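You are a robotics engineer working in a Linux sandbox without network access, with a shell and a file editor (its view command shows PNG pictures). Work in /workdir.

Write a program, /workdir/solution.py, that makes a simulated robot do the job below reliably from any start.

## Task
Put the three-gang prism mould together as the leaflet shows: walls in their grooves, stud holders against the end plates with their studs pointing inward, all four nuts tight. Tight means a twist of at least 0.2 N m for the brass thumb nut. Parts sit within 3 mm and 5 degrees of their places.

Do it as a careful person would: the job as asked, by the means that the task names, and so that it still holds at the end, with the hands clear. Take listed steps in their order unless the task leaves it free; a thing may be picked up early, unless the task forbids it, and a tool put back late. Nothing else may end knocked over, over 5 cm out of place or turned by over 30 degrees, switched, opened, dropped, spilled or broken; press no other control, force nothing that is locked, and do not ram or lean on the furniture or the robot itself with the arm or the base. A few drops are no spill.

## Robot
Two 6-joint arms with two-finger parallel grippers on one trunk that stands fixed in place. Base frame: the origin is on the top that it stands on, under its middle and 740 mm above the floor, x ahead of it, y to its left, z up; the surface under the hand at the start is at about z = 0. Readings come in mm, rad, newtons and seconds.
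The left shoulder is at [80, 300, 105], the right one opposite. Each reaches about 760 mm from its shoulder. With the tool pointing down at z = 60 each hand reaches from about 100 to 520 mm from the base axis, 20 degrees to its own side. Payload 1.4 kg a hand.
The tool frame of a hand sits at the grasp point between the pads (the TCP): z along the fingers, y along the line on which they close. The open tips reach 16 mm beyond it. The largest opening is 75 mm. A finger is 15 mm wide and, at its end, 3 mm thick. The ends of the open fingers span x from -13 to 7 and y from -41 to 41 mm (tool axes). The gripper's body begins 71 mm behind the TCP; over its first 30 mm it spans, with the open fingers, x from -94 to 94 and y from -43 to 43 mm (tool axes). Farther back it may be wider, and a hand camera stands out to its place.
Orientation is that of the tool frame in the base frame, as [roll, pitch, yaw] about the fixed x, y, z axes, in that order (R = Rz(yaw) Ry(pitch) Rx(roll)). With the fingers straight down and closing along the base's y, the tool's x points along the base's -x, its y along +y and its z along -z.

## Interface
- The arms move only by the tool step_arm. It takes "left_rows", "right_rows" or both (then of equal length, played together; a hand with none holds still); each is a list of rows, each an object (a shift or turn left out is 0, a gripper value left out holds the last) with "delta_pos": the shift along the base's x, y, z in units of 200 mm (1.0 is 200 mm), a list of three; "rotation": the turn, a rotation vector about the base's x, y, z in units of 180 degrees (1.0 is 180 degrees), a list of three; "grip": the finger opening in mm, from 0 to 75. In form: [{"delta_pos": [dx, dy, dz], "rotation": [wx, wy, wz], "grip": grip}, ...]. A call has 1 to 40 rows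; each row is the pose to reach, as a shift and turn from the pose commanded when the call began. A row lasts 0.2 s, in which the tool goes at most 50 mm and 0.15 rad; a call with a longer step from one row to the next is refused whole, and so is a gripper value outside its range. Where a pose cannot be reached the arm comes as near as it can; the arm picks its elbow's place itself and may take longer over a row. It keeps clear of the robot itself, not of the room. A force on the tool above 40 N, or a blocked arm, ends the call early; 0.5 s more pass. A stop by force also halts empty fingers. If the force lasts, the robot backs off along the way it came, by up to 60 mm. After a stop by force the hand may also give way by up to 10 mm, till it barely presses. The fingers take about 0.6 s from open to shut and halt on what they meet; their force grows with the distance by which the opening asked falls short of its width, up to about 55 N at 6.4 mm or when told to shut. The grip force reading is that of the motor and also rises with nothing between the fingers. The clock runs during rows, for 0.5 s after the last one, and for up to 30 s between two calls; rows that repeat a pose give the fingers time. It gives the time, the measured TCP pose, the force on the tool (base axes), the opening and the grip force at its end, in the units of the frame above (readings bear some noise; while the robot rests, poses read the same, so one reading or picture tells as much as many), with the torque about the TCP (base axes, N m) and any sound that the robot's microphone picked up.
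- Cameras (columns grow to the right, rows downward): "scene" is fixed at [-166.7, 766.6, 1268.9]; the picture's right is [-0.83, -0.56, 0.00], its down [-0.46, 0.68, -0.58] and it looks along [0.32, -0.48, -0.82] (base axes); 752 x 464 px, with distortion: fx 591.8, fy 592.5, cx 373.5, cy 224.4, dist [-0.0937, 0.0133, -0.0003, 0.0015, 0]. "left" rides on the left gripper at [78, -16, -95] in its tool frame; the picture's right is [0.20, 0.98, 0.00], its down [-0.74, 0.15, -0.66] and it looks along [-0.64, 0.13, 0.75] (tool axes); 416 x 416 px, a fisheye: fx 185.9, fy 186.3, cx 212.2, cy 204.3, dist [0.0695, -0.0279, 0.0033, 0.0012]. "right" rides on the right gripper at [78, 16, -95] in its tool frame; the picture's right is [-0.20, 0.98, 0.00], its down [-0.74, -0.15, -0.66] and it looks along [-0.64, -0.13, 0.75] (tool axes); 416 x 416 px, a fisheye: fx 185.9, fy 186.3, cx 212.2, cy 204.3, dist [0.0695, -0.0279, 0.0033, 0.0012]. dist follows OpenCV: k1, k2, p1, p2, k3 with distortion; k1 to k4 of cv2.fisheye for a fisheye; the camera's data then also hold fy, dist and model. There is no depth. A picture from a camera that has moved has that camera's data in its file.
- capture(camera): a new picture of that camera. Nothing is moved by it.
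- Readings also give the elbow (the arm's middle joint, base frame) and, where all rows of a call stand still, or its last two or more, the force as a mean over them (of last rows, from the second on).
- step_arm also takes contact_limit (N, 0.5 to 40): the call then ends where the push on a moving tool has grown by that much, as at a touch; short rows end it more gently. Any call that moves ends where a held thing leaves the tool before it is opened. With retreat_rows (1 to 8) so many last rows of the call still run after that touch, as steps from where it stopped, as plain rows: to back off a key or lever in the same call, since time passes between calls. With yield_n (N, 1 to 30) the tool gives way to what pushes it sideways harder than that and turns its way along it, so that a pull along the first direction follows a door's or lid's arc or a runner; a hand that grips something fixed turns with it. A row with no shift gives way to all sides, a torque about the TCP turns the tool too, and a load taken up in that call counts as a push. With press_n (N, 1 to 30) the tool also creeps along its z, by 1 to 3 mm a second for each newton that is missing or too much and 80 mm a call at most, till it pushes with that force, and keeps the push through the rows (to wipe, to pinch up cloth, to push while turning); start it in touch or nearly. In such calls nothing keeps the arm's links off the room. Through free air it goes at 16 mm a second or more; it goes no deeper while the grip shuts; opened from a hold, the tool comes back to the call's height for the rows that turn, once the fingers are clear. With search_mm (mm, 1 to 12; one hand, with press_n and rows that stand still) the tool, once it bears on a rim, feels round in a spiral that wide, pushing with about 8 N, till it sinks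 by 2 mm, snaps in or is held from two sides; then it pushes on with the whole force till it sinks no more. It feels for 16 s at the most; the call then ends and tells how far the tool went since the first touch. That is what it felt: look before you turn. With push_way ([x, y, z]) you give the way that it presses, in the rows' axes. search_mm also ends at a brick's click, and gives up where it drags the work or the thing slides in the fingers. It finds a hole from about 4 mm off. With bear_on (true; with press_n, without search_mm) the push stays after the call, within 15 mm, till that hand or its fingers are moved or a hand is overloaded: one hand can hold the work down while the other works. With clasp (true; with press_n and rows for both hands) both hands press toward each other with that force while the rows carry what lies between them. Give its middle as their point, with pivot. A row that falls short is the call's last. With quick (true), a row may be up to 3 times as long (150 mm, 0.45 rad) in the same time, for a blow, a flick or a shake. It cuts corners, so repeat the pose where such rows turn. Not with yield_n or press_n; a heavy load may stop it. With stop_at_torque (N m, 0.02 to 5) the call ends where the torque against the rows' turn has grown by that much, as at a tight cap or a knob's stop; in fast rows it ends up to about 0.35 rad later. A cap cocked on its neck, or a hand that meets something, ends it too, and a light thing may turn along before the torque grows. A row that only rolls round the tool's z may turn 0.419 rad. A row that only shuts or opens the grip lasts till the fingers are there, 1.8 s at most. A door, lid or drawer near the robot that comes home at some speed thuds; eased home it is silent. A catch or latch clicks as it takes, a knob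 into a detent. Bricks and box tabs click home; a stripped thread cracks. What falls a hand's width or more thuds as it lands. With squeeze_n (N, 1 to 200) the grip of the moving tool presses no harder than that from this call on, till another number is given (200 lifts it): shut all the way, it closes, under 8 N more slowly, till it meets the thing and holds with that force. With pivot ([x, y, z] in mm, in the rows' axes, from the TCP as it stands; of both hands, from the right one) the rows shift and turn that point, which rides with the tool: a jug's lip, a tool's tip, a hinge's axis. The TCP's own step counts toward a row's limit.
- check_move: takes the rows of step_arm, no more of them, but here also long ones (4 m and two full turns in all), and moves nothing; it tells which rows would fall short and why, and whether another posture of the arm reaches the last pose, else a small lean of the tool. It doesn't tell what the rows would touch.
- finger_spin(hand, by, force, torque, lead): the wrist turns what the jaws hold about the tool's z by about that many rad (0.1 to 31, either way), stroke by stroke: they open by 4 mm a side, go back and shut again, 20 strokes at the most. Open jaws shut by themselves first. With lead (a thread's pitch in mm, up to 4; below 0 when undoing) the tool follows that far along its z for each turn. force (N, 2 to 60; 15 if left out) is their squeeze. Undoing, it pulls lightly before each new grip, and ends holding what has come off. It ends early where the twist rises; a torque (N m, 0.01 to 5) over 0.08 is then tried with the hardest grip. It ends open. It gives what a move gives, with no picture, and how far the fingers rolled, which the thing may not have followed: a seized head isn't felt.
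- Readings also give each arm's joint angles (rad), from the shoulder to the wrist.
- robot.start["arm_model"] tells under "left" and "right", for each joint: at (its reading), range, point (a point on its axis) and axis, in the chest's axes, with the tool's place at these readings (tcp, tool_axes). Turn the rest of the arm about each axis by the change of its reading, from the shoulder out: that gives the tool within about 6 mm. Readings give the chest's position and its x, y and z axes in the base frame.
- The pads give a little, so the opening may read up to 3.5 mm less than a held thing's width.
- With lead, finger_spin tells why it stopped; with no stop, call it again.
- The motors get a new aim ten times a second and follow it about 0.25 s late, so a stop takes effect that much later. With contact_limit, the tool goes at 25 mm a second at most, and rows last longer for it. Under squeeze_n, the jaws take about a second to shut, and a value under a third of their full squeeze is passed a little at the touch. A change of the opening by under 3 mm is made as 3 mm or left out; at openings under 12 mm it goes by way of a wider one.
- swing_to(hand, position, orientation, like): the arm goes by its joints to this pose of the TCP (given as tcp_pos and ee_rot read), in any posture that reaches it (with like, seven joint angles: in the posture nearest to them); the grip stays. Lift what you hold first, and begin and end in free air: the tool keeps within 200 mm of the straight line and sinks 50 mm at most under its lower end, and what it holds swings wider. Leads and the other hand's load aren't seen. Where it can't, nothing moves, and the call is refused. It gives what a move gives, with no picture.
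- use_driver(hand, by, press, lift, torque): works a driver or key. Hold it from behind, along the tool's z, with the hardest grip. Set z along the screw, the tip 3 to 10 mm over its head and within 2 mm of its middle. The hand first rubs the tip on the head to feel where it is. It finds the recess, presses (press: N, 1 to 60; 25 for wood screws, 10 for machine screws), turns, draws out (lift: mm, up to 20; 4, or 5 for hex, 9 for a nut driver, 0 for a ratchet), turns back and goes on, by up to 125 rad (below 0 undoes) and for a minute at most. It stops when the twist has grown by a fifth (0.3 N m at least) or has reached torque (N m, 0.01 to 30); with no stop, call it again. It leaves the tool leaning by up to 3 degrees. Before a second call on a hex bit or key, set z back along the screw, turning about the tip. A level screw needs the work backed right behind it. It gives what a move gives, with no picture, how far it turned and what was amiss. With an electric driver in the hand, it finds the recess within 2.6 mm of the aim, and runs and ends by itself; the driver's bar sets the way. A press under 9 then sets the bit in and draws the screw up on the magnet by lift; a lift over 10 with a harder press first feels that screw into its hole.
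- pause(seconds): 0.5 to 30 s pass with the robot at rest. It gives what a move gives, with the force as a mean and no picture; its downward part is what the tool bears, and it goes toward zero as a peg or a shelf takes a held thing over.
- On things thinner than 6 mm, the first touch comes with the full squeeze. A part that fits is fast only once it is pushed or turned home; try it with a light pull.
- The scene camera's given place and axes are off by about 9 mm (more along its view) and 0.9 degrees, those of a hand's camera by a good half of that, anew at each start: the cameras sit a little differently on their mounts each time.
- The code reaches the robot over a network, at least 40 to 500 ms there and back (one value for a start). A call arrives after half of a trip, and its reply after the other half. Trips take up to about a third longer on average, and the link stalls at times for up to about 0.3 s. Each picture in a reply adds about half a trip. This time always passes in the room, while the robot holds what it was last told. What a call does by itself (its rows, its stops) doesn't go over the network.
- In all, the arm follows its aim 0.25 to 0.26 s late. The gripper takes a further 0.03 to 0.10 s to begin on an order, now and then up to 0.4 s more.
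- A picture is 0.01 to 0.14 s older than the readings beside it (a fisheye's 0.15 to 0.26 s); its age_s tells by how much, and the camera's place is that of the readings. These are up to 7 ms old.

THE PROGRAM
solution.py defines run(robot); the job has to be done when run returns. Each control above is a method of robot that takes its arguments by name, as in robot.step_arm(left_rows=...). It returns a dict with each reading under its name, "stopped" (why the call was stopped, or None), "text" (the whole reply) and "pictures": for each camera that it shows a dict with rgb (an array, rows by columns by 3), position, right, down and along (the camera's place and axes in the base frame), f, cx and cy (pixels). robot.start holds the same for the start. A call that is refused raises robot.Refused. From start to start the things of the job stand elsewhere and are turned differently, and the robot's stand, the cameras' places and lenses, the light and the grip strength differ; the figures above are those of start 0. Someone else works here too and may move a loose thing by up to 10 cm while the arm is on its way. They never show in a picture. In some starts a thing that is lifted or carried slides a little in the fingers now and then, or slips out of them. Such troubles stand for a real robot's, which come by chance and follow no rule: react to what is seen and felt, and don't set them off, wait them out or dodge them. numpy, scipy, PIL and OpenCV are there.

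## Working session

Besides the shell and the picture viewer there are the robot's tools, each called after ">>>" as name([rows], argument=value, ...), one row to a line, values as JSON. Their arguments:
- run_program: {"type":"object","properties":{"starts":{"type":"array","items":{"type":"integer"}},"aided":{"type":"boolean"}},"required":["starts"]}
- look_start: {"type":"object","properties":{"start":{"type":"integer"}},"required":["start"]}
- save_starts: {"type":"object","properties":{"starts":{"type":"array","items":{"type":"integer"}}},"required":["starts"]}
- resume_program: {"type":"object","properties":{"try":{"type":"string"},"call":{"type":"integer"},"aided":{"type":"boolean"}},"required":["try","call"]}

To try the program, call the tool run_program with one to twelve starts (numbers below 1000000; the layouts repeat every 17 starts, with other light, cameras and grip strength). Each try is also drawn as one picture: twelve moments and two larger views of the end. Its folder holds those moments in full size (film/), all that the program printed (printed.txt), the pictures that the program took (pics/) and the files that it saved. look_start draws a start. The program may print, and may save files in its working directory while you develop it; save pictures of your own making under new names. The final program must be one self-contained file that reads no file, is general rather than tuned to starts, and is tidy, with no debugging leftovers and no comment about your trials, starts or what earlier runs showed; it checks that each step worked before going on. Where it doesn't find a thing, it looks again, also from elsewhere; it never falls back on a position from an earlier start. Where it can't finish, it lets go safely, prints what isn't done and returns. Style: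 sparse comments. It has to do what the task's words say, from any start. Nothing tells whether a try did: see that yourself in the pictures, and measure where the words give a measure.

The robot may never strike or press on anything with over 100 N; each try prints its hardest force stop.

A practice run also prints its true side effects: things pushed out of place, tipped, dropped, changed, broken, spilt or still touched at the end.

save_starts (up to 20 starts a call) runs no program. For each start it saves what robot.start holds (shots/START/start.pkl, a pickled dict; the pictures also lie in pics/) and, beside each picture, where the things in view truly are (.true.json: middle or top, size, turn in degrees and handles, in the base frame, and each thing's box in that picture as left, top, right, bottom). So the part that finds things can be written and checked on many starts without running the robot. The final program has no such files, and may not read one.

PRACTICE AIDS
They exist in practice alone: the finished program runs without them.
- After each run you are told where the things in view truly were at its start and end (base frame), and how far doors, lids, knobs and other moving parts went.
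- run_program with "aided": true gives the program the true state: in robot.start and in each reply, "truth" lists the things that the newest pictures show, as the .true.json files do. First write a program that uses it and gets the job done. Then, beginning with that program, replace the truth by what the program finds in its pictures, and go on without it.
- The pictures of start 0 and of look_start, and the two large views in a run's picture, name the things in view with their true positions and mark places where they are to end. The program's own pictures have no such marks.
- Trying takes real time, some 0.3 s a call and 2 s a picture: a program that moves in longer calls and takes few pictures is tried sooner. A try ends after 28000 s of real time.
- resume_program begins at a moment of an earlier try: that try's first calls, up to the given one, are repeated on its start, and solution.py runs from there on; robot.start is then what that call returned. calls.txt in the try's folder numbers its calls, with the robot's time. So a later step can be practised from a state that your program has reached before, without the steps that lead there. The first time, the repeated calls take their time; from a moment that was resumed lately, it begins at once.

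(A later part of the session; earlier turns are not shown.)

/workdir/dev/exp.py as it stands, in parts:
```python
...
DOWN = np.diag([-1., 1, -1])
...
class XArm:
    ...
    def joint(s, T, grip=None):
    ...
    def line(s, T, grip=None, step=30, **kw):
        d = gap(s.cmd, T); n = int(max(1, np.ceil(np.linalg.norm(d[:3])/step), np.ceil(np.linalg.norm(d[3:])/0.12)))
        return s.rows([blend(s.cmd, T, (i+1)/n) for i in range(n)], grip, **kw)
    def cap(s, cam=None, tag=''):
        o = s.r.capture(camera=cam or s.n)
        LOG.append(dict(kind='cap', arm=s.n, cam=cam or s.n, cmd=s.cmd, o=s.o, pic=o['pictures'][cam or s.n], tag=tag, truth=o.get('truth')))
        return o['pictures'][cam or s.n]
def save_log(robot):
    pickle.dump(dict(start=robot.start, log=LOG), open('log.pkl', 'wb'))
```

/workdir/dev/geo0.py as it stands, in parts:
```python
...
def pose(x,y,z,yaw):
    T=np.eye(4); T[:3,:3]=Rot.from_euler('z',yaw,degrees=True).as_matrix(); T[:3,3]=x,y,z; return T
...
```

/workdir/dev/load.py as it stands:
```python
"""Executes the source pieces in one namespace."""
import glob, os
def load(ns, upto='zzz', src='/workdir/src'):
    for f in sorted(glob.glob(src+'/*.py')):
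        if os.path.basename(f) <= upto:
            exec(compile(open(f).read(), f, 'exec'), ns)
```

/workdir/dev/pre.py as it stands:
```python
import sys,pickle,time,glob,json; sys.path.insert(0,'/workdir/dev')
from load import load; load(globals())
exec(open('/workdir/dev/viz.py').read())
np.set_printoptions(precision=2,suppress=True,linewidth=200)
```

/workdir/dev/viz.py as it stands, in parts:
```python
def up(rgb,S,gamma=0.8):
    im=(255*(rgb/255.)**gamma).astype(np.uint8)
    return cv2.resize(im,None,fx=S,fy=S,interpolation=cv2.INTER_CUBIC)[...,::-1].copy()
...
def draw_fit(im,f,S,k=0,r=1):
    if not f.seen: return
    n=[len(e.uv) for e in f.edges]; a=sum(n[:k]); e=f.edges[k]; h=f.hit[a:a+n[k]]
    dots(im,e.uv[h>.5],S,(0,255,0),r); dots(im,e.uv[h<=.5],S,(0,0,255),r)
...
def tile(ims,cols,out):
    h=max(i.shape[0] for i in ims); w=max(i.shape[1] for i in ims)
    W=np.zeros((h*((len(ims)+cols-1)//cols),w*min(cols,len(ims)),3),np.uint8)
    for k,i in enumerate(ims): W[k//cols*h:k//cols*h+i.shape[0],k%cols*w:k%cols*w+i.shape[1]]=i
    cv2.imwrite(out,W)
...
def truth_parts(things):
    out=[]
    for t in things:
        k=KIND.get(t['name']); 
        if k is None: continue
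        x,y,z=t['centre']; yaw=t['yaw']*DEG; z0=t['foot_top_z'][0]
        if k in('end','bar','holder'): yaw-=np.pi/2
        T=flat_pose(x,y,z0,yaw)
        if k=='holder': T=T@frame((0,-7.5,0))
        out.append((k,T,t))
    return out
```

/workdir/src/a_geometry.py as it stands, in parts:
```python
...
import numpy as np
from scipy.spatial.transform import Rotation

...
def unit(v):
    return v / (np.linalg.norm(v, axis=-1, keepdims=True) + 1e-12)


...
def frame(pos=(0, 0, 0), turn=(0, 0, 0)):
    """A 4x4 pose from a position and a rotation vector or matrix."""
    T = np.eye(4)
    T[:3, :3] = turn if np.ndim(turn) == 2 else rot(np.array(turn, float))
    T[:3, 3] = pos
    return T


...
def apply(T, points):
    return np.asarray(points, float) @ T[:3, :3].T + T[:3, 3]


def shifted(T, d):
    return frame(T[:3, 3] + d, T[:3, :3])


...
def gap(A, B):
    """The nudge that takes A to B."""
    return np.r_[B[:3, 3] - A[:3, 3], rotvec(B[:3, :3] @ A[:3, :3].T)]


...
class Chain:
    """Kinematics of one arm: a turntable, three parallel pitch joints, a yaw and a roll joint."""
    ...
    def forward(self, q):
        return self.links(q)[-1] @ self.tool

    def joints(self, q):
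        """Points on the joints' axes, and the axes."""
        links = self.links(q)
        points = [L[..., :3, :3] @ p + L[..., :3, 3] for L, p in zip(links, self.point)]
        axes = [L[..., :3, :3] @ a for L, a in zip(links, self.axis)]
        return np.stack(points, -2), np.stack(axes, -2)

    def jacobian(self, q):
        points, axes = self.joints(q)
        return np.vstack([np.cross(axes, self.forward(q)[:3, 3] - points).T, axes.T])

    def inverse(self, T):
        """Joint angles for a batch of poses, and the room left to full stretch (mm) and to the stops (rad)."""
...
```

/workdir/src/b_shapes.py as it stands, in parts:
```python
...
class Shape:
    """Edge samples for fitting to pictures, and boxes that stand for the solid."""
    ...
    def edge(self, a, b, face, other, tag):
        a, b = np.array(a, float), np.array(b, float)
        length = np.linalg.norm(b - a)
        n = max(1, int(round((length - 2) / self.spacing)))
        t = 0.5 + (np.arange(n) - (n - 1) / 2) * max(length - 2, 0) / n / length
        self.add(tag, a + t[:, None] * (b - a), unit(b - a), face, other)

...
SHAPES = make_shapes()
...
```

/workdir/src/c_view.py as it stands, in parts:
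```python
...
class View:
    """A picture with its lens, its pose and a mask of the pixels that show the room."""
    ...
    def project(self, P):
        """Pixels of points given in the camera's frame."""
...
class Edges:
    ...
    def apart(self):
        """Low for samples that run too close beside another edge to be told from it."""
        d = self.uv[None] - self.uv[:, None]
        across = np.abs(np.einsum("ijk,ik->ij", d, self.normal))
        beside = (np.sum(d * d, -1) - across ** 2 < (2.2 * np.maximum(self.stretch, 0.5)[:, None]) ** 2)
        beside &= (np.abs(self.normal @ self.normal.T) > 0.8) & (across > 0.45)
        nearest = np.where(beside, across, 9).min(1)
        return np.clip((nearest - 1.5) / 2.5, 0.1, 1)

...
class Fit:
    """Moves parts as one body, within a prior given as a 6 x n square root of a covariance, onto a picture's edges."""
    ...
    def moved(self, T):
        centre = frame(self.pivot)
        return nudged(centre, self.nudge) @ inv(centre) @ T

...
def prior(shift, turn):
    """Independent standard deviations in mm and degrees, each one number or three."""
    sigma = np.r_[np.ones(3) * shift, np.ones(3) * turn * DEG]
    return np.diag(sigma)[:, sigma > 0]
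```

View /workdir/tmp/a.png

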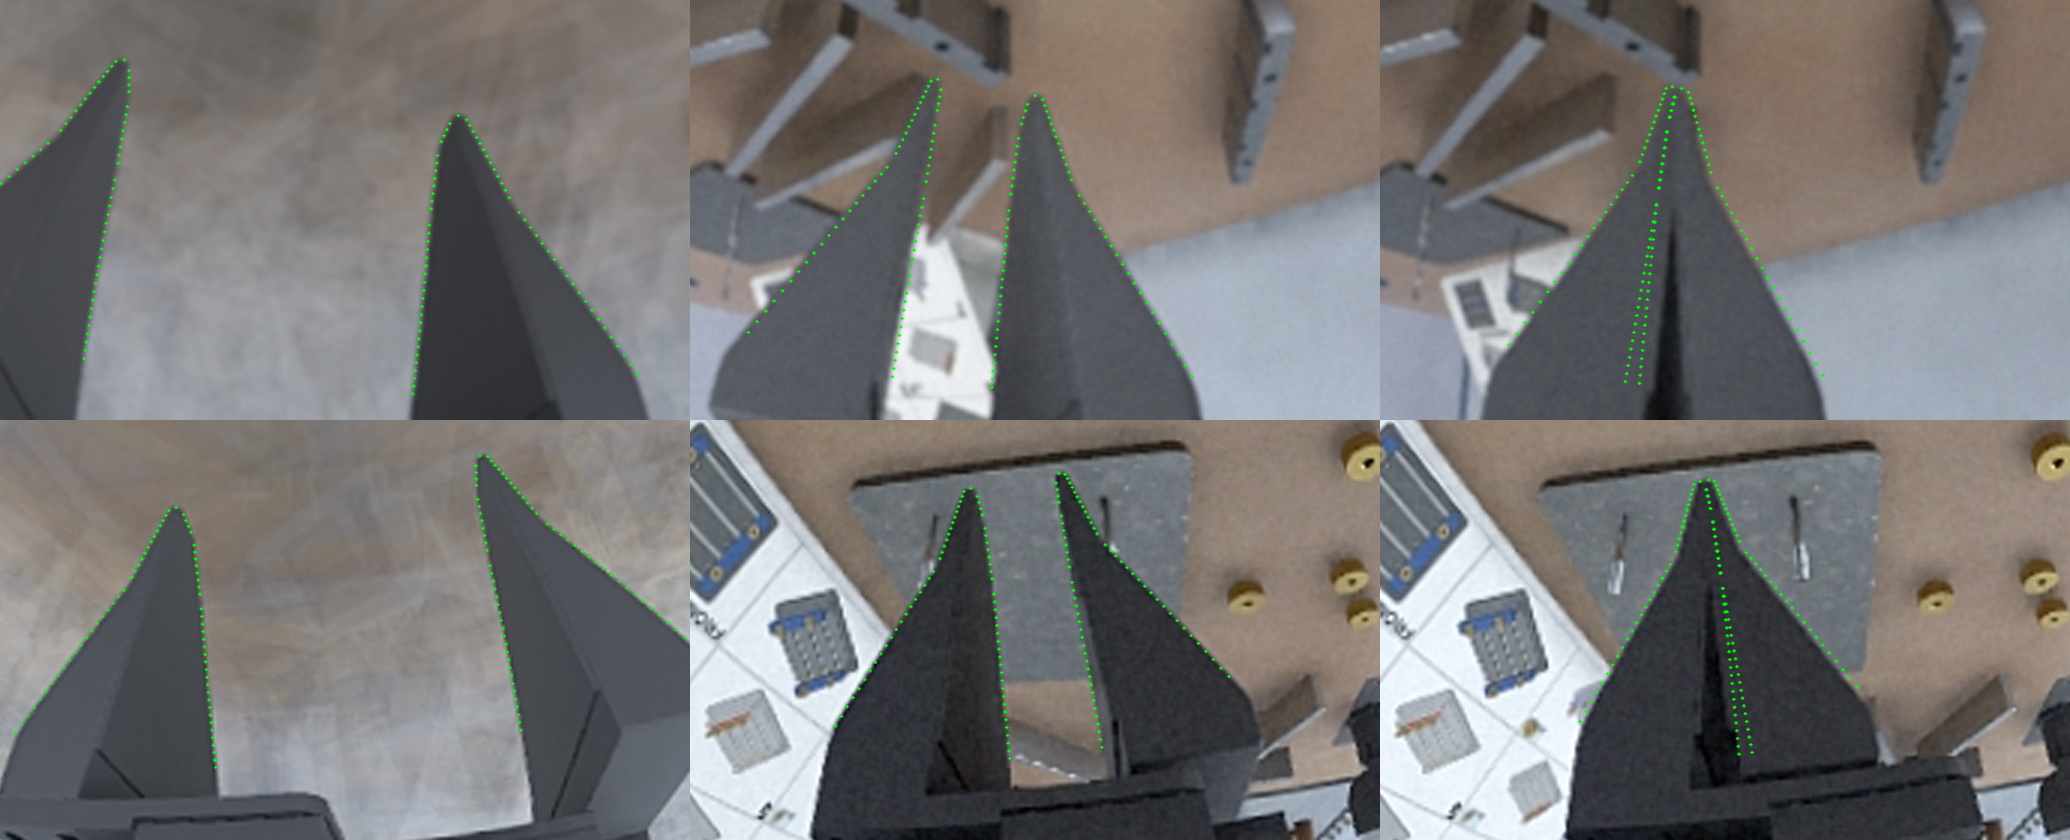

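```bash
cd /workdir; cat >> src/b_shapes.py <<'EOF'


# The hand, in the tool's frame. A finger's points are (x, thickness from its pad, z).
FINGER_OUTLINE = [(-46.6, 1.7, -30.6), (-16.8, 0, 4), (-5.1, 0, 16.4), (4.8, 0, 16.4),
                  (6.2, 2.1, 16.4), (6.2, 7.1, -11.3), (6.6, 23.1, -50.8)]
FINGER_HULLS = [[(x, t, z) for x, z, thick in levels for t in (0, thick)] for levels in (
    [(6.5, 16.5, 2.3), (-5.2, 16.5, 2.3), (-17, 4, 4), (6.5, -11.3, 7.3), (-30, -11.3, 6)],
    [(6.5, -11.3, 7.3), (-30, -11.3, 6), (7, -51, 25), (7, -72, 25), (-68, -58, 20), (-68, -72, 20)])]
RAIL = [(x, y, z) for x in (-94, 4) for y in (-45, 45) for z in (-58, -95)]


def finger_points(points, side, opening):
    points = np.array(points, float)
    return np.c_[points[:, 0], side * (points[:, 1] + opening / 2), points[:, 2]]


def finger_shape(opening):
    shape = Shape(2.0)
    for side in (-1, 1):
        corners = finger_points(FINGER_OUTLINE, side, opening)
        for a, b in zip(corners, corners[1:]):
            shape.edge(a, b, X, X, "finger")
    return shape
EOF
cat >> src/c_view.py <<'EOF'


def mask_hand(view, mount, opening):
    """Takes the hand's own fingers and body out of the view's mask."""
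    hulls = [finger_points(h, side, opening) for h in FINGER_HULLS for side in (-1, 1)] + [np.array(RAIL, float)]
    hulls.append(np.array([(x, y, z) for x in (-75, -12) for y in (-30, 30) for z in (-90, -200)], float))
    hidden = np.zeros_like(view.mask)
    for corners in hulls:
        t = np.linspace(0, 1, 4)[:, None, None, None]
        uv = view.project(apply(inv(mount), (corners[:, None] * t + corners * (1 - t)).reshape(-1, 3)))
        cv2.fillConvexPoly(hidden, cv2.convexHull(np.rint(uv).astype(np.int32)), 1)
    view.mask &= 1 - cv2.dilate(hidden, cv2.getStructuringElement(cv2.MORPH_ELLIPSE, (7, 7)))
EOF
cat >> dev/pre.py <<'EOF'
def nominal(n):
    s=1 if n=='right' else -1
    al=unit(np.array([-.643,-.133*s,.7545])); ri=unit(np.array([-.203*s,.979,0])); ri=unit(ri-al*(al@ri))
    return frame((78,16*s,-95),np.stack([ri,np.cross(al,ri),al],1))
def readpose(o,n): return frame(o[n+'_tcp_pos'],Rotation.from_euler('xyz',o[n+'_ee_rot']).as_matrix())
def fit_mount(pics,n):
    p=dict(pics[0]); p['rgb']=np.mean([q['rgb'] for q in pics],0); v=View(p); v.pose=nominal(n)
    f=Fit([v],[(finger_shape(75),np.eye(4))],prior(4,.3),(0,0,0))
    return inv(f.moved(np.eye(4)))@nominal(n),f
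EOF
cat > tmp/cal.py <<'EOF'
exec(open('dev/pre.py').read())
out={}
ims=[]
for s in [0,2,5,8]:
    D=pickle.load(open(f'runs/004_start{s}/log.pkl','rb'))
    parts=[(SHAPES[k],T) for k,T,t in truth_parts(D['start']['truth']) if t['tilt']==0]
    for n in ['left','right']:
        ls=[l for l in D['log'] if l['kind']=='cap' and l['cam']==n and l['tag'] in('view','step')]
        mount,f=fit_mount([l['pic'] for l in ls[:22]],n); print(s,n,f.nudge[:3],f.support)
        rec=[]
        for i,l in enumerate(ls):
            v=View(l['pic']); given=v.pose.copy(); tool=given@inv(nominal(n)); v.pose=tool@mount; mask_hand(v,mount,75)
            t0=time.time()
            f=Fit([v],parts,prior(6,2.),tool[:3,3])
            true=inv(f.moved(np.eye(4)))@tool
            if l['tag']=='step':
                v.pose=true@mount; f=Fit([v],parts[:1],prior(2,1.),tool[:3,3],seek=False); true=inv(f.moved(np.eye(4)))@true
            rec.append(dict(tag=l['tag'],read=readpose(l['o'],n),tool=tool,true=true,support=f.support,seen=f.seen,info=f.info,cmd=l['cmd'],o=l['o']))
            d=gap(tool,true)
            if s==0 and i<22: print(i,tool[:3,3].round(),d[:3],d[3:]/DEG,round(f.support,2),round(f.seen),round(time.time()-t0,2),gap(readpose(l['o'],n),tool)[:3])
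            if s==0 and i in(1,8,16): im=up(v.rgb,1.5); draw_fit(im,f,1.5); ims.append(im)
        out[s,n]=(D['start']['arm_model'][n],rec,mount)
pickle.dump(out,open('tmp/cal.pkl','wb')); tile(ims,3,'tmp/a.png')
EOF
time python3 tmp/cal.py
```

```text
0 left [  0.35  -3.73 -11.79] 1.0
0 [335. -13. 164.] [ 2.79 12.72 -8.81] [2.83 2.38 0.95] 0.78 413 0.4 [ 0.69 -0.69  0.4 ]
1 [338. -45. 147.] [ 0.3   9.41 -5.82] [2.77 1.96 0.67] 0.8 377 0.26 [ 0.45 -0.14  0.11]
2 [412.  75. 144.] [-1.79  7.73 -3.65] [1.42 2.83 0.67] 0.87 462 0.41 [ 0.2  -0.73  0.43]
3 [357.  -4. 155.] [ 1.49 11.98 -7.02] [2.2  2.45 0.65] 0.84 413 0.31 [ 0.35 -0.55  0.03]
4 [302. 108. 126.] [-0.9   8.17 -1.4 ] [1.89 2.1  0.83] 0.88 803 1.01 [ 0.63 -0.16  0.41]
5 [397.  80. 140.] [-0.99  6.17 -0.85] [1.53 2.38 0.8 ] 0.89 692 0.31 [0.67 0.1  0.11]
6 [333. 101. 136.] [-0.45  7.87 -0.64] [1.28 2.35 0.86] 0.89 732 0.49 [ 0.22  0.19 -0.29]
7 [288.  39. 137.] [ 1.11 12.12 -6.06] [2.31 1.97 0.86] 0.86 801 0.79 [ 1.03 -0.41  0.04]
8 [371.  99. 138.] [-1.91  5.68 -3.91] [1.2  2.63 0.73] 0.88 690 0.46 [ 1.24 -0.22  0.32]
9 [380.  -3. 161.] [ 0.6   9.54 -5.6 ] [1.67 2.12 0.83] 0.87 536 0.33 [ 0.92 -0.33  0.69]
10 [358.  91. 144.] [-1.15  5.96 -4.62] [1.52 2.26 0.33] 0.83 690 0.63 [1.39 0.17 0.13]
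11 [350.  32. 124.] [ 1.33  4.79 -0.88] [2.   2.07 0.86] 0.86 591 0.4 [1.12 0.31 0.34]
12 [340.  58. 118.] [ 1.32  3.84 -0.4 ] [1.83 2.37 0.56] 0.87 495 0.26 [ 0.63  0.37 -0.25]
13 [401.  68. 134.] [ 1.51  7.14 -3.41] [1.49 2.09 1.39] 0.92 525 0.54 [0.97 0.3  0.41]
14 [301. 320. 108.] [ 3.22 -3.94  0.96] [-0.9   2.54  1.2 ] 0.82 921 0.56 [0.97 0.05 0.48]
15 [355. 276. 120.] [ 1.26 -0.08  1.65] [-0.63  2.58  1.79] 0.86 861 0.38 [ 0.52 -0.09  0.2 ]
16 [362. 424. 164.] [-1.94 -6.33  0.16] [-2.07  1.43  0.82] 0.69 360 0.13 [ 1.11 -0.49  0.26]
17 [279. 377. 126.] [-1.02 -6.8   0.42] [-2.16  2.24  0.93] 0.72 740 0.37 [ 0.8   0.03 -0.29]
18 [358. 433. 112.] [-1.86 -5.68  0.24] [-1.7   1.93  1.23] 0.72 312 0.11 [ 1.29 -0.03  0.59]
19 [292. 349. 133.] [-0.27 -2.65  0.73] [-1.4   2.28  1.8 ] 0.8 930 0.64 [-0.51 -0.15 -0.53]
20 [267. 462. 143.] [-0.56 -9.55 -2.52] [-3.4   1.35  0.92] 0.8 534 0.26 [ 1.05 -0.18  0.53]
21 [242. 459. 137.] [ 0.56 -7.52 -2.77] [-3.14  1.43  1.16] 0.82 639 0.98 [0.39 0.42 0.42]
0 right [-2.41  4.61  2.99] 1.0
0 [ 318. -100.  129.] [ 0.25 -8.84 -0.86] [-2.12  1.02 -0.65] 0.86 366 0.35 [ 0.24 -0.21 -1.01]
1 [ 323. -185.  131.] [ 0.31 -4.31  2.54] [-1.43  1.01 -0.06] 0.87 560 0.38 [ 0.1  -0.32 -0.93]
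2 [312.  -4. 134.] [  1.7  -10.12  -3.73] [-2.67  0.84 -0.61] 0.92 438 0.59 [ 0.45 -0.25 -0.85]
3 [335.  -1. 131.] [ 0.64 -9.64 -3.07] [-2.1   0.89 -0.41] 0.92 453 0.46 [ 0.7  -0.46 -0.79]
4 [307. -15. 155.] [ 0.16 -8.2  -3.13] [-2.56  0.8  -0.35] 0.93 492 0.54 [ 0.38 -0.37 -0.91]
5 [333.  -3. 125.] [-0.71 -8.8  -3.07] [-2.61  1.12 -0.2 ] 0.92 451 0.5 [ 0.68 -0.22 -1.57]
6 [366. -47. 136.] [-1.22 -4.72 -0.51] [-2.09  1.41  0.01] 0.92 616 0.72 [ 0.62 -0.68 -0.73]
7 [ 319. -138.  133.] [-1.92 -3.44  0.89] [-1.58  1.58 -0.17] 0.86 866 0.81 [ 0.66 -0.41 -0.83]
8 [ 311. -195.  138.] [ 0.46 -0.47  2.24] [-0.89  1.67 -0.09] 0.87 436 0.22 [ 0.59 -0.58 -1.01]
9 [ 283. -147.  134.] [ 1.14 -3.58  2.43] [-1.22  1.45 -0.51] 0.88 424 0.24 [ 0.87 -0.77 -1.53]
10 [275. -27. 150.] [ 1.08 -7.2  -3.23] [-2.33  1.17 -0.54] 0.89 614 0.89 [-0.04 -0.2  -1.04]
11 [395. -50. 129.] [-2.09 -3.53 -1.29] [-1.77  1.13 -0.03] 0.92 504 0.46 [ 0.66 -0.93 -0.97]
12 [ 325. -113.  158.] [-0.89 -4.28 -0.49] [-1.99  1.39  0.22] 0.92 439 0.26 [ 0.35 -0.65 -2.24]
13 [ 359. -189.  162.] [-0.47 -1.24 -0.69] [-0.81  2.06 -0.1 ] 0.86 430 0.28 [ 0.6  -0.65 -0.93]
14 [ 254. -407.  124.] [1.15 5.51 1.72] [ 1.19  1.22 -0.54] 0.87 489 0.25 [ 0.51 -1.08 -1.25]
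15 [ 367. -243.  158.] [-3.13 -3.05  1.12] [-0.6   1.88 -0.71] 0.92 724 0.54 [ 0.73 -0.05 -0.82]
16 [ 218. -433.  154.] [ 1.48  7.4  -1.74] [1.32 0.93 0.05] 0.94 354 0.17 [ 0.55 -0.7  -0.87]
17 [ 385. -324.  150.] [-3.2  -0.35  0.98] [ 0.05  1.62 -0.42] 0.91 594 0.27 [ 1.   -0.45 -0.97]
18 [ 209. -327.  107.] [0.76 0.59 3.52] [-0.25  1.35 -0.2 ] 0.9 580 0.54 [ 0.8  -0.45 -1.07]
19 [ 292. -422.  169.] [-1.64  4.93  1.05] [ 1.1   1.7  -0.17] 0.89 777 0.54 [ 0.7  -1.38 -1.  ]
20 [ 366. -399.  113.] [ 0.5  -0.27  3.08] [ 0.03  1.37 -0.47] 0.9 822 0.46 [ 0.66 -0.18 -1.15]
21 [ 336. -255.  157.] [-2.29 -4.71  0.42] [-0.93  1.6  -0.64] 0.83 597 0.58 [ 0.42 -0.45 -1.11]
2 left [ 0.92  1.02 -9.04] 1.0
2 right [ 4.79 -5.62 -5.6 ] 1.0
5 left [ 2.31  1.73 -2.97] 1.0
5 right [-3.85 -1.05  0.99] 1.0
8 left [-6.58 -0.3  -1.08] 1.0
8 right [ 7.31 -9.74  3.23] 0.45725770934902815
real	5m2.551s
user	7m49.794s
sys	0m22.325s
```

View /workdir/tmp/a.png

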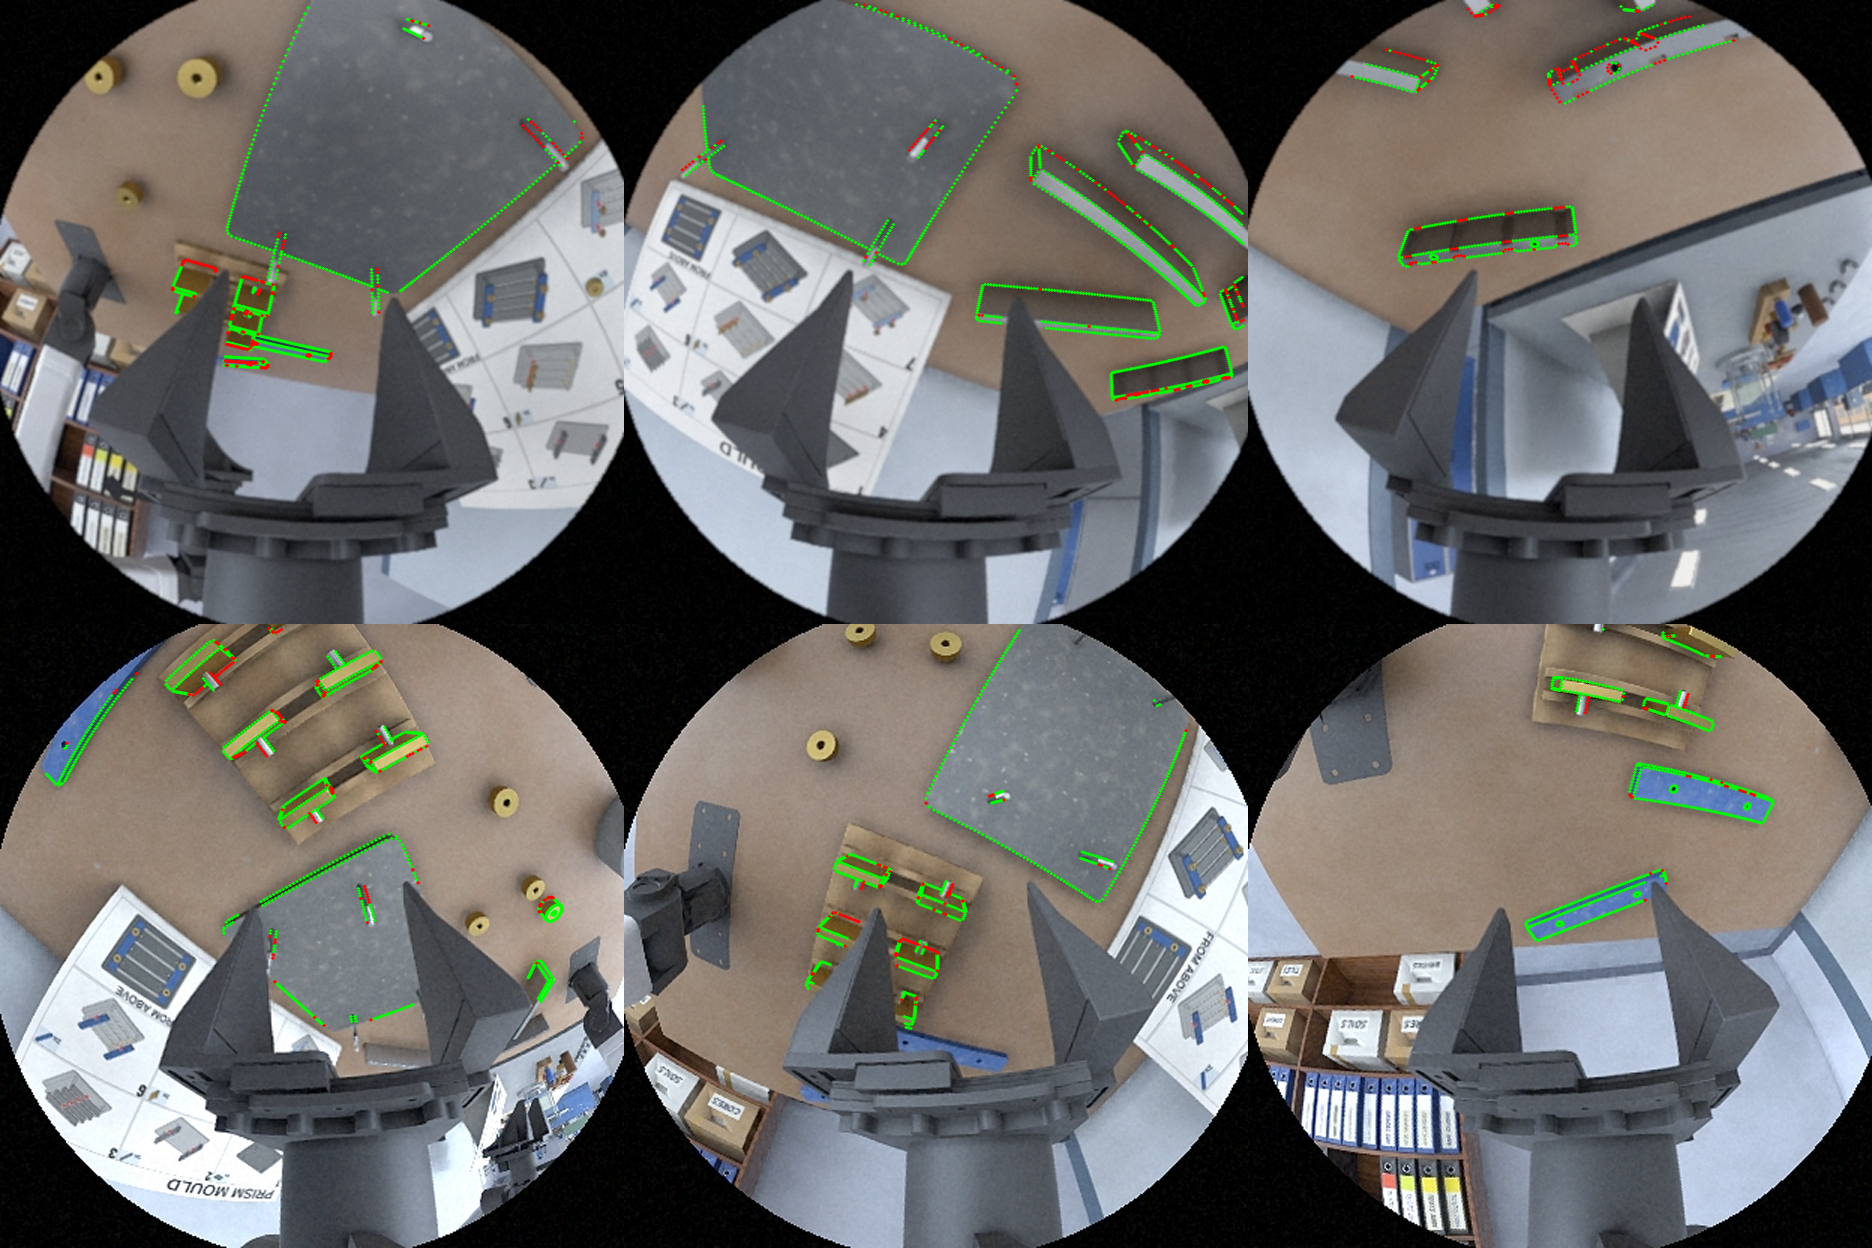

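```bash
cd /workdir; sed -i "s/        if k in('end','bar','holder'): yaw-=np.pi\/2/        if k in('bar','holder'): yaw-=np.pi\/2\n        if k=='end': yaw+=np.pi\/2/" dev/viz.py; sed -i '1i import os; os.environ["OMP_NUM_THREADS"]=os.environ["OPENBLAS_NUM_THREADS"]="1"' dev/pre.py
cat > tmp/cal2.py <<'EOF'
exec(open('dev/pre.py').read())
out=pickle.load(open('tmp/cal.pkl','rb'))
np.set_printoptions(precision=1)
for key in [(0,'left'),(0,'right'),(5,'right')]:
    m,rec,mount=out[key]; c=Chain(m,frame((0,0,105))); print(key)
    for r in rec[:22] if key[0]==0 else rec[:14]:
        q=c.inverse(r['tool'])[0]; dq=np.linalg.solve(c.jacobian(q),gap(r['tool'],r['true']))
        print(np.round(q*100).astype(int),dq*1000,round(r['support'],2))
m,rec,mount=out[0,'right']; c=Chain(m,frame((0,0,105)))
for r in rec[22:]:
    d=gap(r['tool'],r['true']); d2=gap(r['read'],r['tool']); print(r['tool'][:3,3],d[:3],d[3:]*1000,d2[:3],d2[3:]*1000)
EOF
python3 tmp/cal2.py
```

```text
(0, 'left')
[  89   18  154   99  142 -143] [-26.5  25.3 -20.5  60.9  -5.5  -8.4] 0.78
[ 87  54 104 123 138 -54] [-12.3  32.7 -37.2  63.9   4.7  -2.2] 0.8
[ 56  45 119 121 142 -54] [-15.7  33.9 -42.4  63.8  -6.2  -2.4] 0.87
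[ 87  32 138  98 168 -34] [-25.2  20.2 -15.7  51.4 -13.5  -8.7] 0.84
[ 71  14 166 116 166   7] [-17.4  23.6 -21.4  46.9   0.5  -3.1] 0.88
[ 51  53 108 135 146  24] [-11.   37.4 -54.7  66.4   3.7   2.4] 0.89
[ 63   8 169 102 166  37] [-21.4  23.5 -31.1  53.5  -7.9  -4.1] 0.89
[ 80   3 177  92 162  63] [-26.2  15.6  -6.3  42.9  -1.7 -11.6] 0.86
[ 51  15 163  98 160  68] [-12.8  27.4 -27.4  50.3  -4.    1.5] 0.88
[ 74  45 113 119 171  81] [-18.5  20.8 -18.9  44.7  -4.7  -2.6] 0.87
[ 69  20 153 117 197 116] [-13.2  25.4 -20.1  39.5  -6.1  -6.7] 0.83
[ 50  52 127 137 121 120] [ -8.1  33.7 -48.8  60.9  13.1   7.7] 0.86
[ 41  29 166 110 112 133] [ -6.6  33.  -48.7  65.3  13.2   2.3] 0.87
[ 63  43 125 140 190 194] [-15.8  36.3 -44.4  55.7   0.    8.9] 0.92
[-42  -9 203 134 134 187] [ 22.1  36.4 -34.9  35.1  -2.7  44.3] 0.82
[-20  11 179 129 133 143] [ -1.2  31.7 -38.3  45.5  -3.3  30.8] 0.86
[-31  16 149 127 186  51] [  2.6  22.6 -32.4  51.1 -22.5  23.3] 0.69
[-44 -31 209 104 153  42] [ 14.2  31.8 -29.6  47.9  -6.2  34.5] 0.72
[-30  16 171 106 189  35] [  5.1  29.6 -40.6  61.8 -12.1  31.4] 0.72
[-25 -23 199 110 150  -4] [  1.3  36.4 -34.2  39.9  -3.9  35.2] 0.8
[-77 -21 195 104 132 -33] [  9.7  21.8 -13.6  41.6 -15.2  34.4] 0.8
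[ -78  -22  196  132  123 -171] [ 11.2  29.  -15.8  31.4 -19.   35.2] 0.82
(0, 'right')
[ 74  12 168 114 154 -84] [-12.7  14.3 -14.3  38.2  14.5  -4.4] 0.86
[ 49  18 160 136 154 -65] [ -5.2  18.9 -27.8  36.2  13.8  -4.3] 0.87
[ 79  26 151 102 124 -58] [-11.9  16.5 -17.5  47.4  20.7  -9.5] 0.92
[ 82  36 136 108 144 -46] [-11.8   9.7  -7.5  36.2  11.3  -8.9] 0.92
[ 82  35 128 128 137 -45] [ -5.9  17.3 -15.2  41.1  19.8  -4.7] 0.93
[ 79  33 144 102 136 -44] [ -6.6  17.7 -21.2  51.6  16.1  -9.5] 0.92
[ 55  46 123 125 133  34] [ -1.   27.4 -43.   56.9  17.5  -4.9] 0.92
[ 55   9 169 116 167  45] [ -1.2  22.4 -29.6  45.2   9.3  -0.2] 0.86
[  6   7 179 133 125 106] [  5.   24.9 -36.5  39.3  13.3   7.6] 0.87
[ 43  10 169 140 153 112] [ -8.6  25.7 -35.5  41.7   8.7   0.7] 0.88
[ 85   6 168 111 171 132] [-10.6  21.  -20.8  43.2  10.8  -4.6] 0.89
[ 70  49 118 135 197 142] [  1.3  21.2 -28.6  42.7  11.1   0.5] 0.92
[ 54  -9 181 117 168 193] [ -2.5  23.7 -32.6  46.5  15.1 -10.4] 0.92
[ 10  -4 180 123 132 193] [  1.6  28.3 -34.7  43.1  10.9   1.9] 0.86
[-50 -10 191 127 170  51] [ 15.1  21.3 -23.2  33.9  -6.4  25.1] 0.87
[ 12   7 161 121 156  46] [ -4.9  18.1 -27.5  43.2   8.2   5.7] 0.92
[-83 -33 198 124 153  44] [27.3  7.8 -0.1 19.2  3.3 26.4] 0.94
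[ -5  19 150 125 170  31] [ -1.5  15.7 -23.3  36.7   1.6   5.7] 0.91
[-15 -16 207 138 151 -36] [  7.8  22.2 -25.4  25.1   6.   12.5] 0.9
[-55   1 163 138 136 -43] [ 11.2  17.1 -20.   35.3   0.7  14.4] 0.89
[ -6  39 149 138 189 -71] [ -1.4  25.4 -41.7  42.4   0.1   7.2] 0.9
[  24   -6  175  129  146 -123] [ -8.8  17.1 -20.   33.8   9.3   0.8] 0.83
(5, 'right')
[ 75   6 173 113 154 -83] [-33.9  42.5 -44.5  65.6  -6.5 -47.5] 0.89
[ 47  17 162 135 154 -67] [-13.8  40.  -50.2  57.2  -1.5 -31.9] 0.84
[102  43 130 141 158 -65] [-35.9  40.1 -48.9  67.4  -1.  -50.2] 0.87
[ 82  19 161  99 126 -55] [-26.3  49.9 -53.   79.3  -4.9 -53. ] 0.92
[ 84  23 140 125 137 -43] [-29.4  50.8 -62.3  83.5  -3.3 -47.2] 0.92
[ 86  28 146 107 146 -42] [-33.   50.7 -63.   85.3  -8.5 -50.8] 0.9
[ 82  25 155  99 138 -41] [-26.3  49.9 -56.6  81.2  -6.3 -50.9] 0.9
[ 58  38 134 121 133  37] [-13.   44.8 -47.4  58.3  -5.8 -30.5] 0.74
[ 53   5 173 116 166  44] [-13.8  46.3 -47.2  60.5  -9.4 -33.8] 0.84
[  3   5 179 134 125 103] [ -4.6  59.9 -65.7  62.6 -19.9 -23.5] 0.83
[ 40   6 174 140 154 109] [-20.9  46.6 -52.6  55.  -13.2 -35.5] 0.83
[ 88  -4 176 111 172 135] [-32.   41.3 -32.4  52.6 -13.7 -48.7] 0.89
[ 74  44 127 133 198 146] [-18.6  51.7 -72.   75.6 -12.8 -37.2] 0.89
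[  9  -3 178 126 132 192] [  0.3  49.1 -53.1  55.5 -11.9 -16.1] 0.84
[ 303.1 -129.1  109.1] [-1.4 -6.3  1.3] [-33.5  22.8 -12.6] [ 0.9 -0.7 -1.1] [ 0.8  0.9 -0.3]
[ 303.9 -127.6  108.7] [-1.1 -6.1  0.9] [-33.   22.6 -14.1] [ 0.5 -0.5 -1. ] [0.8 0.5 0.5]
[ 303.9 -127.6  108.8] [-1.1 -6.   1.1] [-33.5  21.9 -13. ] [ 0.5 -0.6 -0.9] [ 0.8  0.5 -1.3]
[ 303.1 -127.7  108.8] [-1.1 -6.   0.9] [-31.5  22.9 -13.7] [ 0.8 -0.5 -0.8] [-1.6 -0.1 -0.7]
[ 302.4 -128.   108.8] [-1.  -6.2  1. ] [-33.2  21.5 -13.4] [ 0.7 -0.4 -1. ] [ 0.3  0.1 -0.3]
[ 302.2 -127.8  108.8] [-1.2 -6.2  1.2] [-32.2  23.  -12.5] [ 0.5 -0.3 -0.9] [ 0.5 -0.8  0.7]
[ 301.4 -128.5  108.6] [-1.1 -5.8  1.4] [-30.2  20.3 -15.7] [ 0.8 -0.6 -1.2] [ 0.9 -1.4  0.5]
[ 301.4 -127.8  108.7] [-1.2 -5.7  1.1] [-33.6  21.3 -14.3] [ 0.9 -0.3 -1.1] [ 1.   0.8 -0.1]
[ 301.4 -127.7  108.9] [-1.2 -5.8  1.2] [-35.5  22.8 -15. ] [ 1.  -0.3 -0.9] [ 0.6 -0.4 -0.1]
[ 301.7 -128.   108.8] [-1.5 -5.3  1.2] [-35.3  22.1 -14.8] [ 1.  -0.3 -1. ] [ 0.5 -0.4 -0.8]
[ 302.6 -127.5  108.8] [-1.9 -5.   1.2] [-35.9  21.6 -11. ] [ 0.6 -0.6 -0.8] [ 0.3 -0.6 -1.1]
[ 302.7 -127.7  108.8] [-1.9 -5.   1.4] [-35.6  22.6 -11.6] [ 0.6 -0.6 -0.8] [ 0.3 -0.5 -1.3]
[ 302.9 -127.1  108.6] [-1.7 -5.4  1. ] [-34.1  21.9  -9.2] [ 0.7 -0.9 -0.9] [-0.3  0.4 -0.3]
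[ 304.  -126.6  108.8] [-2.5 -4.7  1.1] [-41.   22.2  -6.6] [ 0.9 -0.7 -0.9] [ 2.8  0.5 -3.6]
[ 305.4 -126.5  107.4] [-2.1 -5.1  0.9] [-35.2  22.1  -9.9] [ 0.7 -0.4 -1. ] [ 0.8 -0.6  0. ]
[ 305.4 -126.4  107.4] [-2.1 -5.1  0.8] [-35.   22.   -9.3] [ 0.8 -0.3 -1. ] [ 0.8 -0.5  0.1]
[ 305.6 -126.2  107.8] [-1.9 -5.3  1. ] [-39.1  20.9 -10. ] [ 0.6 -0.3 -1. ] [ 1.   0.3 -0.2]
[ 306.6 -127.   107.8] [-2.4 -4.2  1.1] [-39.7  19.5  -5.4] [ 1.  -0.9 -0.8] [ 1.5  2.1 -2.8]
[ 306.6 -127.   107.9] [-2.3 -5.1  0.7] [-34.   22.3  -9.3] [ 0.8 -0.5 -0.8] [-0.4  0.3 -0.1]
[ 307.3 -125.8  107.9] [-2.3 -5.   0.7] [-34.2  22.7 -11.4] [ 0.7 -0.2 -1.1] [-0.1 -0.1 -0.8]
[ 307.6 -126.6  108.1] [-2.4 -5.1  0.4] [-33.6  21.4  -9.2] [ 1.  -0.5 -1.1] [-1.   0.6 -1.1]
[ 307.6 -126.6  108. ] [-2.3 -4.9  0.5] [-33.3  21.2  -8.9] [ 1.  -0.4 -1. ] [ 0.8 -0.1 -1.1]
[ 307.  -126.7  108.1] [-1.6 -5.9  0.3] [-29.8  22.2 -10.8] [ 0.8 -0.5 -0.9] [ 0.9 -0.3 -0.9]
[ 307.  -126.8  108.1] [-1.5 -5.6  0.7] [-32.8  23.  -11.7] [ 0.8 -0.6 -0.9] [ 1.1 -0.3 -0.8]
[ 307.  -126.8  108.1] [-1.2 -6.3  0.3] [-30.4  22.  -12.4] [ 0.7 -0.5 -0.9] [1.5 0.3 0.3]
[ 305.5 -127.4  108.1] [-1.4 -6.   0.7] [-31.8  21.8 -12.6] [ 0.4 -0.4 -0.9] [ 0.6  0.3 -1.4]
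[ 304.1 -127.6  108.6] [-0.3 -6.3  0.3] [-29.5  21.  -10. ] [ 0.1  0.4 -0.8] [ 1.5 -0.9 -0.7]
[ 304.2 -127.6  108.6] [-1.1 -6.1  0.7] [-32.6  21.4 -11.5] [ 0.6 -0.2 -0.9] [ 0.6  1.  -0.2]
```

```bash
cd /workdir; python3 - <<'EOF'
import re
p='src/c_view.py'; s=open(p).read()
old=s[s.index("        d = self.uv[None] - self.uv[:, None]"):s.index("        return np.clip((nearest - 1.5)")]
new='''        _, near = cKDTree(self.uv).query(self.uv, [k + 1 for k in range(min(14, len(self.uv)))])
        d = self.uv[near] - self.uv[:, None]
        across = np.abs(np.sum(d * self.normal[:, None], -1))
        beside = np.sum(d * d, -1) - across ** 2 < (2.2 * np.maximum(self.stretch, 0.5)[:, None]) ** 2
        beside &= (np.abs(np.sum(self.normal[near] * self.normal[:, None], -1)) > 0.8) & (across > 0.45)
        nearest = np.where(beside, across, 9).min(1)
'''
s=s.replace(old,new); open(p,'w').write(s)
p='src/a_geometry.py'; s=open(p).read()
s=s.replace("from scipy.spatial.transform","from scipy.spatial import cKDTree\nfrom scipy.spatial.transform"); open(p,'w').write(s)
EOF
cat > tmp/cal3.py <<'EOF'
exec(open('dev/pre.py').read())
out=pickle.load(open('tmp/cal.pkl','rb'))
np.set_printoptions(precision=1)
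def torques(c,q):
    P,A=c.joints(q); T=c.forward(q)
    masses=[((P[1]+P[2])/2,1.2,1),((P[2]+P[3])/2,1.0,2),(P[3],.45,3),(apply(T,(-44,0,-166)),.4,4),(apply(T,(-35,0,-100)),.9,5)]
    return np.array([sum(A[j]@np.cross(p-P[j],-Z*9.81*m)/1000 for p,m,k in masses if k>=j) for j in range(6)])
for mode in [0,1,2]:
  print('mode',mode)
  for key in out:
    if key==(8,'right'): continue
    m,rec,mount=out[key]; c=Chain(m,frame((0,0,105)))
    H=[];y=[]
    for r in rec[:22]:
        if r['support']<.75: continue
        q=c.inverse(r['tool'])[0]; J=c.jacobian(q); tau=torques(c,q)
        F=[J,np.eye(6)[:,:3]*1000]
        if mode>=1: F.append((J*tau)[:,1:5])
        if mode>=2: R=r['tool'][:3,:3]; F.append(np.vstack([np.zeros((3,3)),R])); F.append(np.vstack([R*1000,np.zeros((3,3))]))
        W=np.diag([1,1,1,200,200,200.]); H.append(W@np.hstack(F)); y.append(W@gap(r['tool'],r['true']))
    H=np.vstack(H); y=np.concatenate(y); x=np.linalg.solve(H.T@H+np.eye(H.shape[1])*300,H.T@y)
    e=(y-H@x).reshape(-1,6); print(key,len(e),x*1000,'rms',e.std(0)[:3],e.std(0)[3:]*5)
EOF
python3 tmp/cal3.py
```

```text
mode 0
(0, 'left') 19 [ -0.3   2.8 -25.4  74.2  -0.7  16.9   9.7   1.1  -6.9] rms [1.1 1.4 1.5] [7.3 5.6 6.2]
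(0, 'right') 22 [  5.4  -1.3 -43.9  80.7  10.2   8.9   7.8  -0.7 -11.1] rms [0.9 1.5 1.4] [7.6 4.8 4.6]
(2, 'left') 21 [ 10.1  -7.2 -26.5  55.   36.6 -58.9   5.   -5.   -7.9] rms [1.2 1.3 0.8] [6.7 3.4 4.3]
(2, 'right') 22 [ -0.4  -1.9 -39.4  20.6   0.8  -9.7  -6.1   1.3  -8.5] rms [1.3 1.2 1.6] [9.  6.9 4.6]
(5, 'left') 22 [  5.4  -0.6 -26.8  75.   24.8  -1.2  10.2  -2.   -8. ] rms [1.1 1.3 1.6] [7.7 3.6 3.3]
(5, 'right') 20 [ -8.8  -3.2 -30.5  92.3 -10.8 -23.6  14.3   3.2  -8.7] rms [1.1 1.3 1.4] [9.4 5.3 4.3]
(8, 'left') 21 [ 9.6 -9.5 -9.5 64.3 55.6 17.9 11.8 -3.5 -3.5] rms [1.1 1.7 0.9] [6.8 4.5 6.3]
mode 1
(0, 'left') 19 [  0.2 -10.1 -46.7  50.1  -0.3  17.6  10.1   0.9  -1.9   1.2   7.7  12.4   7.4] rms [1.  1.  1.2] [7.7 4.4 6.2]
(0, 'right') 22 [  3.9 -17.3 -53.6  42.2   9.5   7.4   8.   -0.   -1.9   1.6   8.8  11.5  23.7] rms [0.9 1.3 1. ] [6.5 4.1 4.6]
(2, 'left') 21 [ 10.  -14.1 -37.9  36.5  36.5 -58.8   5.2  -5.2  -3.9   0.7   4.9   9.7  13. ] rms [1.  1.1 0.5] [6.6 3.3 4.3]
(2, 'right') 22 [ -1.7 -18.6 -77.  -16.3  -0.1 -11.   -6.    1.9   0.5   1.8  13.4   5.6  33.3] rms [1.2 1.1 1.1] [7.9 6.3 4.6]
(5, 'left') 22 [  5.8 -16.2 -64.9  49.9  24.6  -0.4  10.7  -2.1  -2.3   1.7  11.    6.8  18.9] rms [0.9 1.1 1. ] [8.2 3.2 3.3]
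(5, 'right') 20 [-10.6 -21.6 -51.7  55.9 -10.8 -25.4  14.4   4.   -0.2   2.1  10.2  14.1  -0. ] rms [1.  1.2 0.9] [8.5 4.5 4.3]
(8, 'left') 21 [ 10.2 -18.2  13.5  41.7  54.5  18.4  12.4  -3.4   1.4   0.9  -0.2  16.7  20.2] rms [0.9 1.4 0.9] [6.6 3.6 6.2]
mode 2
(0, 'left') 19 [ -1.   -4.8 -19.6  42.5  -1.4   8.2  10.1   0.8   0.7   1.    4.   17.4   6.4   0.8  -5.6  -8.2   0.7  -0.4  -0.1] rms [0.9 1.  1.1] [7.  3.6 6.3]
(0, 'right') 22 [  3.1 -11.8 -43.7  36.8   9.1   3.2   7.7  -0.2  -1.4   1.3   7.1  14.1  27.4   0.8   1.8   3.2   1.5   0.5  -0.7] rms [0.7 0.8 0.9] [6.5 3.9 4.5]
(2, 'left') 21 [ 10.4 -10.7 -10.3  19.1  37.9 -29.4   5.1  -4.8  -2.6   0.6   2.5   3.5  11.   -0.1   4.4  29.4   1.2   0.9  -3.1] rms [0.8 0.7 0.5] [6.5 2.2 4.1]
(2, 'right') 22 [ -2.1 -16.  -76.1 -14.7  -2.3  -5.6  -6.3   1.3  -0.1   1.7  11.9   5.7  39.6   3.8   5.3  -5.6   1.7  -0.2   0.6] rms [0.9 0.8 1. ] [7.5 5.6 4.4]
(5, 'left') 22 [  5.7 -10.  -31.5  36.7  25.5  -0.4  10.8  -2.1  -0.2   1.4   7.    7.3  10.1   1.5  -2.6   0.4   1.1  -0.1  -2. ] rms [0.8 0.8 1. ] [8.  3.  3.4]
(5, 'right') 20 [-10.7 -17.6 -47.4  50.6 -10.6 -12.7  13.9   3.8  -1.3   1.7   9.4  12.3   7.2   0.5   7.  -12.7   1.4  -0.4  -1.5] rms [0.7 0.9 0.9] [7.2 4.7 4.1]
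(8, 'left') 21 [10.4 -7.8 51.6 26.5 54.9  9.2 12.3 -3.3  2.8  0.3 -5.1 16.3 11.4  0.4 -2.9 -9.2  1.5 -0.7 -3.2] rms [0.5 1.  0.8] [6.3 3.4 6.3]
```

```bash
cd /workdir; cat > solution.py <<'EOF'
import sys; sys.path.insert(0, '/workdir/dev')
exec(open('/workdir/dev/pre.py').read())
exec(open('/workdir/dev/exp.py').read())

def look(a, F, heading, dist, h, tilt, tag):
    R = rot(Z*heading)@rot(Y*-tilt*DEG)@DOWN
    cam = np.array(F)+rot(Z*heading)@(-dist, 0, h)
    T = frame(cam-R@nominal(a.n)[:3, 3], R)
    q, m1, m2 = a.chain.inverse(T)
    if m1 < 3 or m2 < .02: print('skip', tag, m1, m2); return
    a.line(shifted(a.cmd, Z*max(0, 125-a.cmd[2, 3]))) if a.chain.inverse(shifted(a.cmd, Z*max(0, 125-a.cmd[2, 3])))[1] > 0 else None
    a.joint(shifted(T, Z*max(0, 125-T[2, 3]))); a.line(T); a.line(T); a.cap(tag=tag)

def run(robot):
    P = truth_parts(robot.start['truth'])
    get = lambda k: [T for kk, T, t in P if kk == k]
    B = get('base')[0]
    L, R = XArm(robot, 'left'), XArm(robot, 'right')
    E = min(get('end'), key=lambda T: -T[0, 3])
    for x in (-50, -75, -25, 50):
        F = apply(E, (x, 0, 40)); h = np.arctan2(F[1]-300, F[0]-60)
        look(L, F, h, 25, 62, 28, 'end')
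    W = max(get('wall'), key=lambda T: T[0, 3])
    F = max([apply(W, (s*91, 0, 40)) for s in (-1, 1)], key=lambda p: p[1])
    look(L, F, 0., 50, 58, 35, 'wall')
    L.line(shifted(L.cmd, Z*50))
    L.joint(frame((330, 150, 150), DOWN))
    for dx, hd in ((0, 90), (-100, 60)):
        R.joint(frame((330+dx, -60, 170), rot(Z*hd*DEG)@rot(Y*-.35)@DOWN)); R.line(R.cmd); R.cap(tag='other'); R.cap('scene')
    L.joint(frame((300, 150, 150), rot(Z*.7)@DOWN)); R.cap(tag='other')
    L.joint(frame((300, 330, 150), DOWN))
    F = apply(B, (95, -50, 68))
    look(R, F, .3, 55, 45, 40, 'stud'); look(R, F, .9, 30, 55, 30, 'stud'); look(R, F, .6, 70, 35, 45, 'stud')
    look(R, apply(B, (125, -100, 10)), .5, 60, 85, 45, 'corner')
    for dy in (-110, 0): look(R, apply(B, (-dy, 150, 100)), .1+.4*(dy == 0), 170, 60, 42, 'leaflet')
    N = get('nut')[0]
    H = min(get('holder'), key=lambda T: T[0, 3])
    look(R, apply(H, (0, 0, 39)), 0., 35, 58, 35, 'holder'); look(R, apply(H, (0, 0, 39)), .9, 45, 58, 35, 'holder')
    A = max(get('bar'), key=lambda T: T[1, 3])
    look(R, apply(A, (50, 0, 10)), -.4, 30, 90, 35, 'bar')
    R.line(shifted(R.cmd, Z*50))
    save_log(robot)
EOF
```

```text
(no output)
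```

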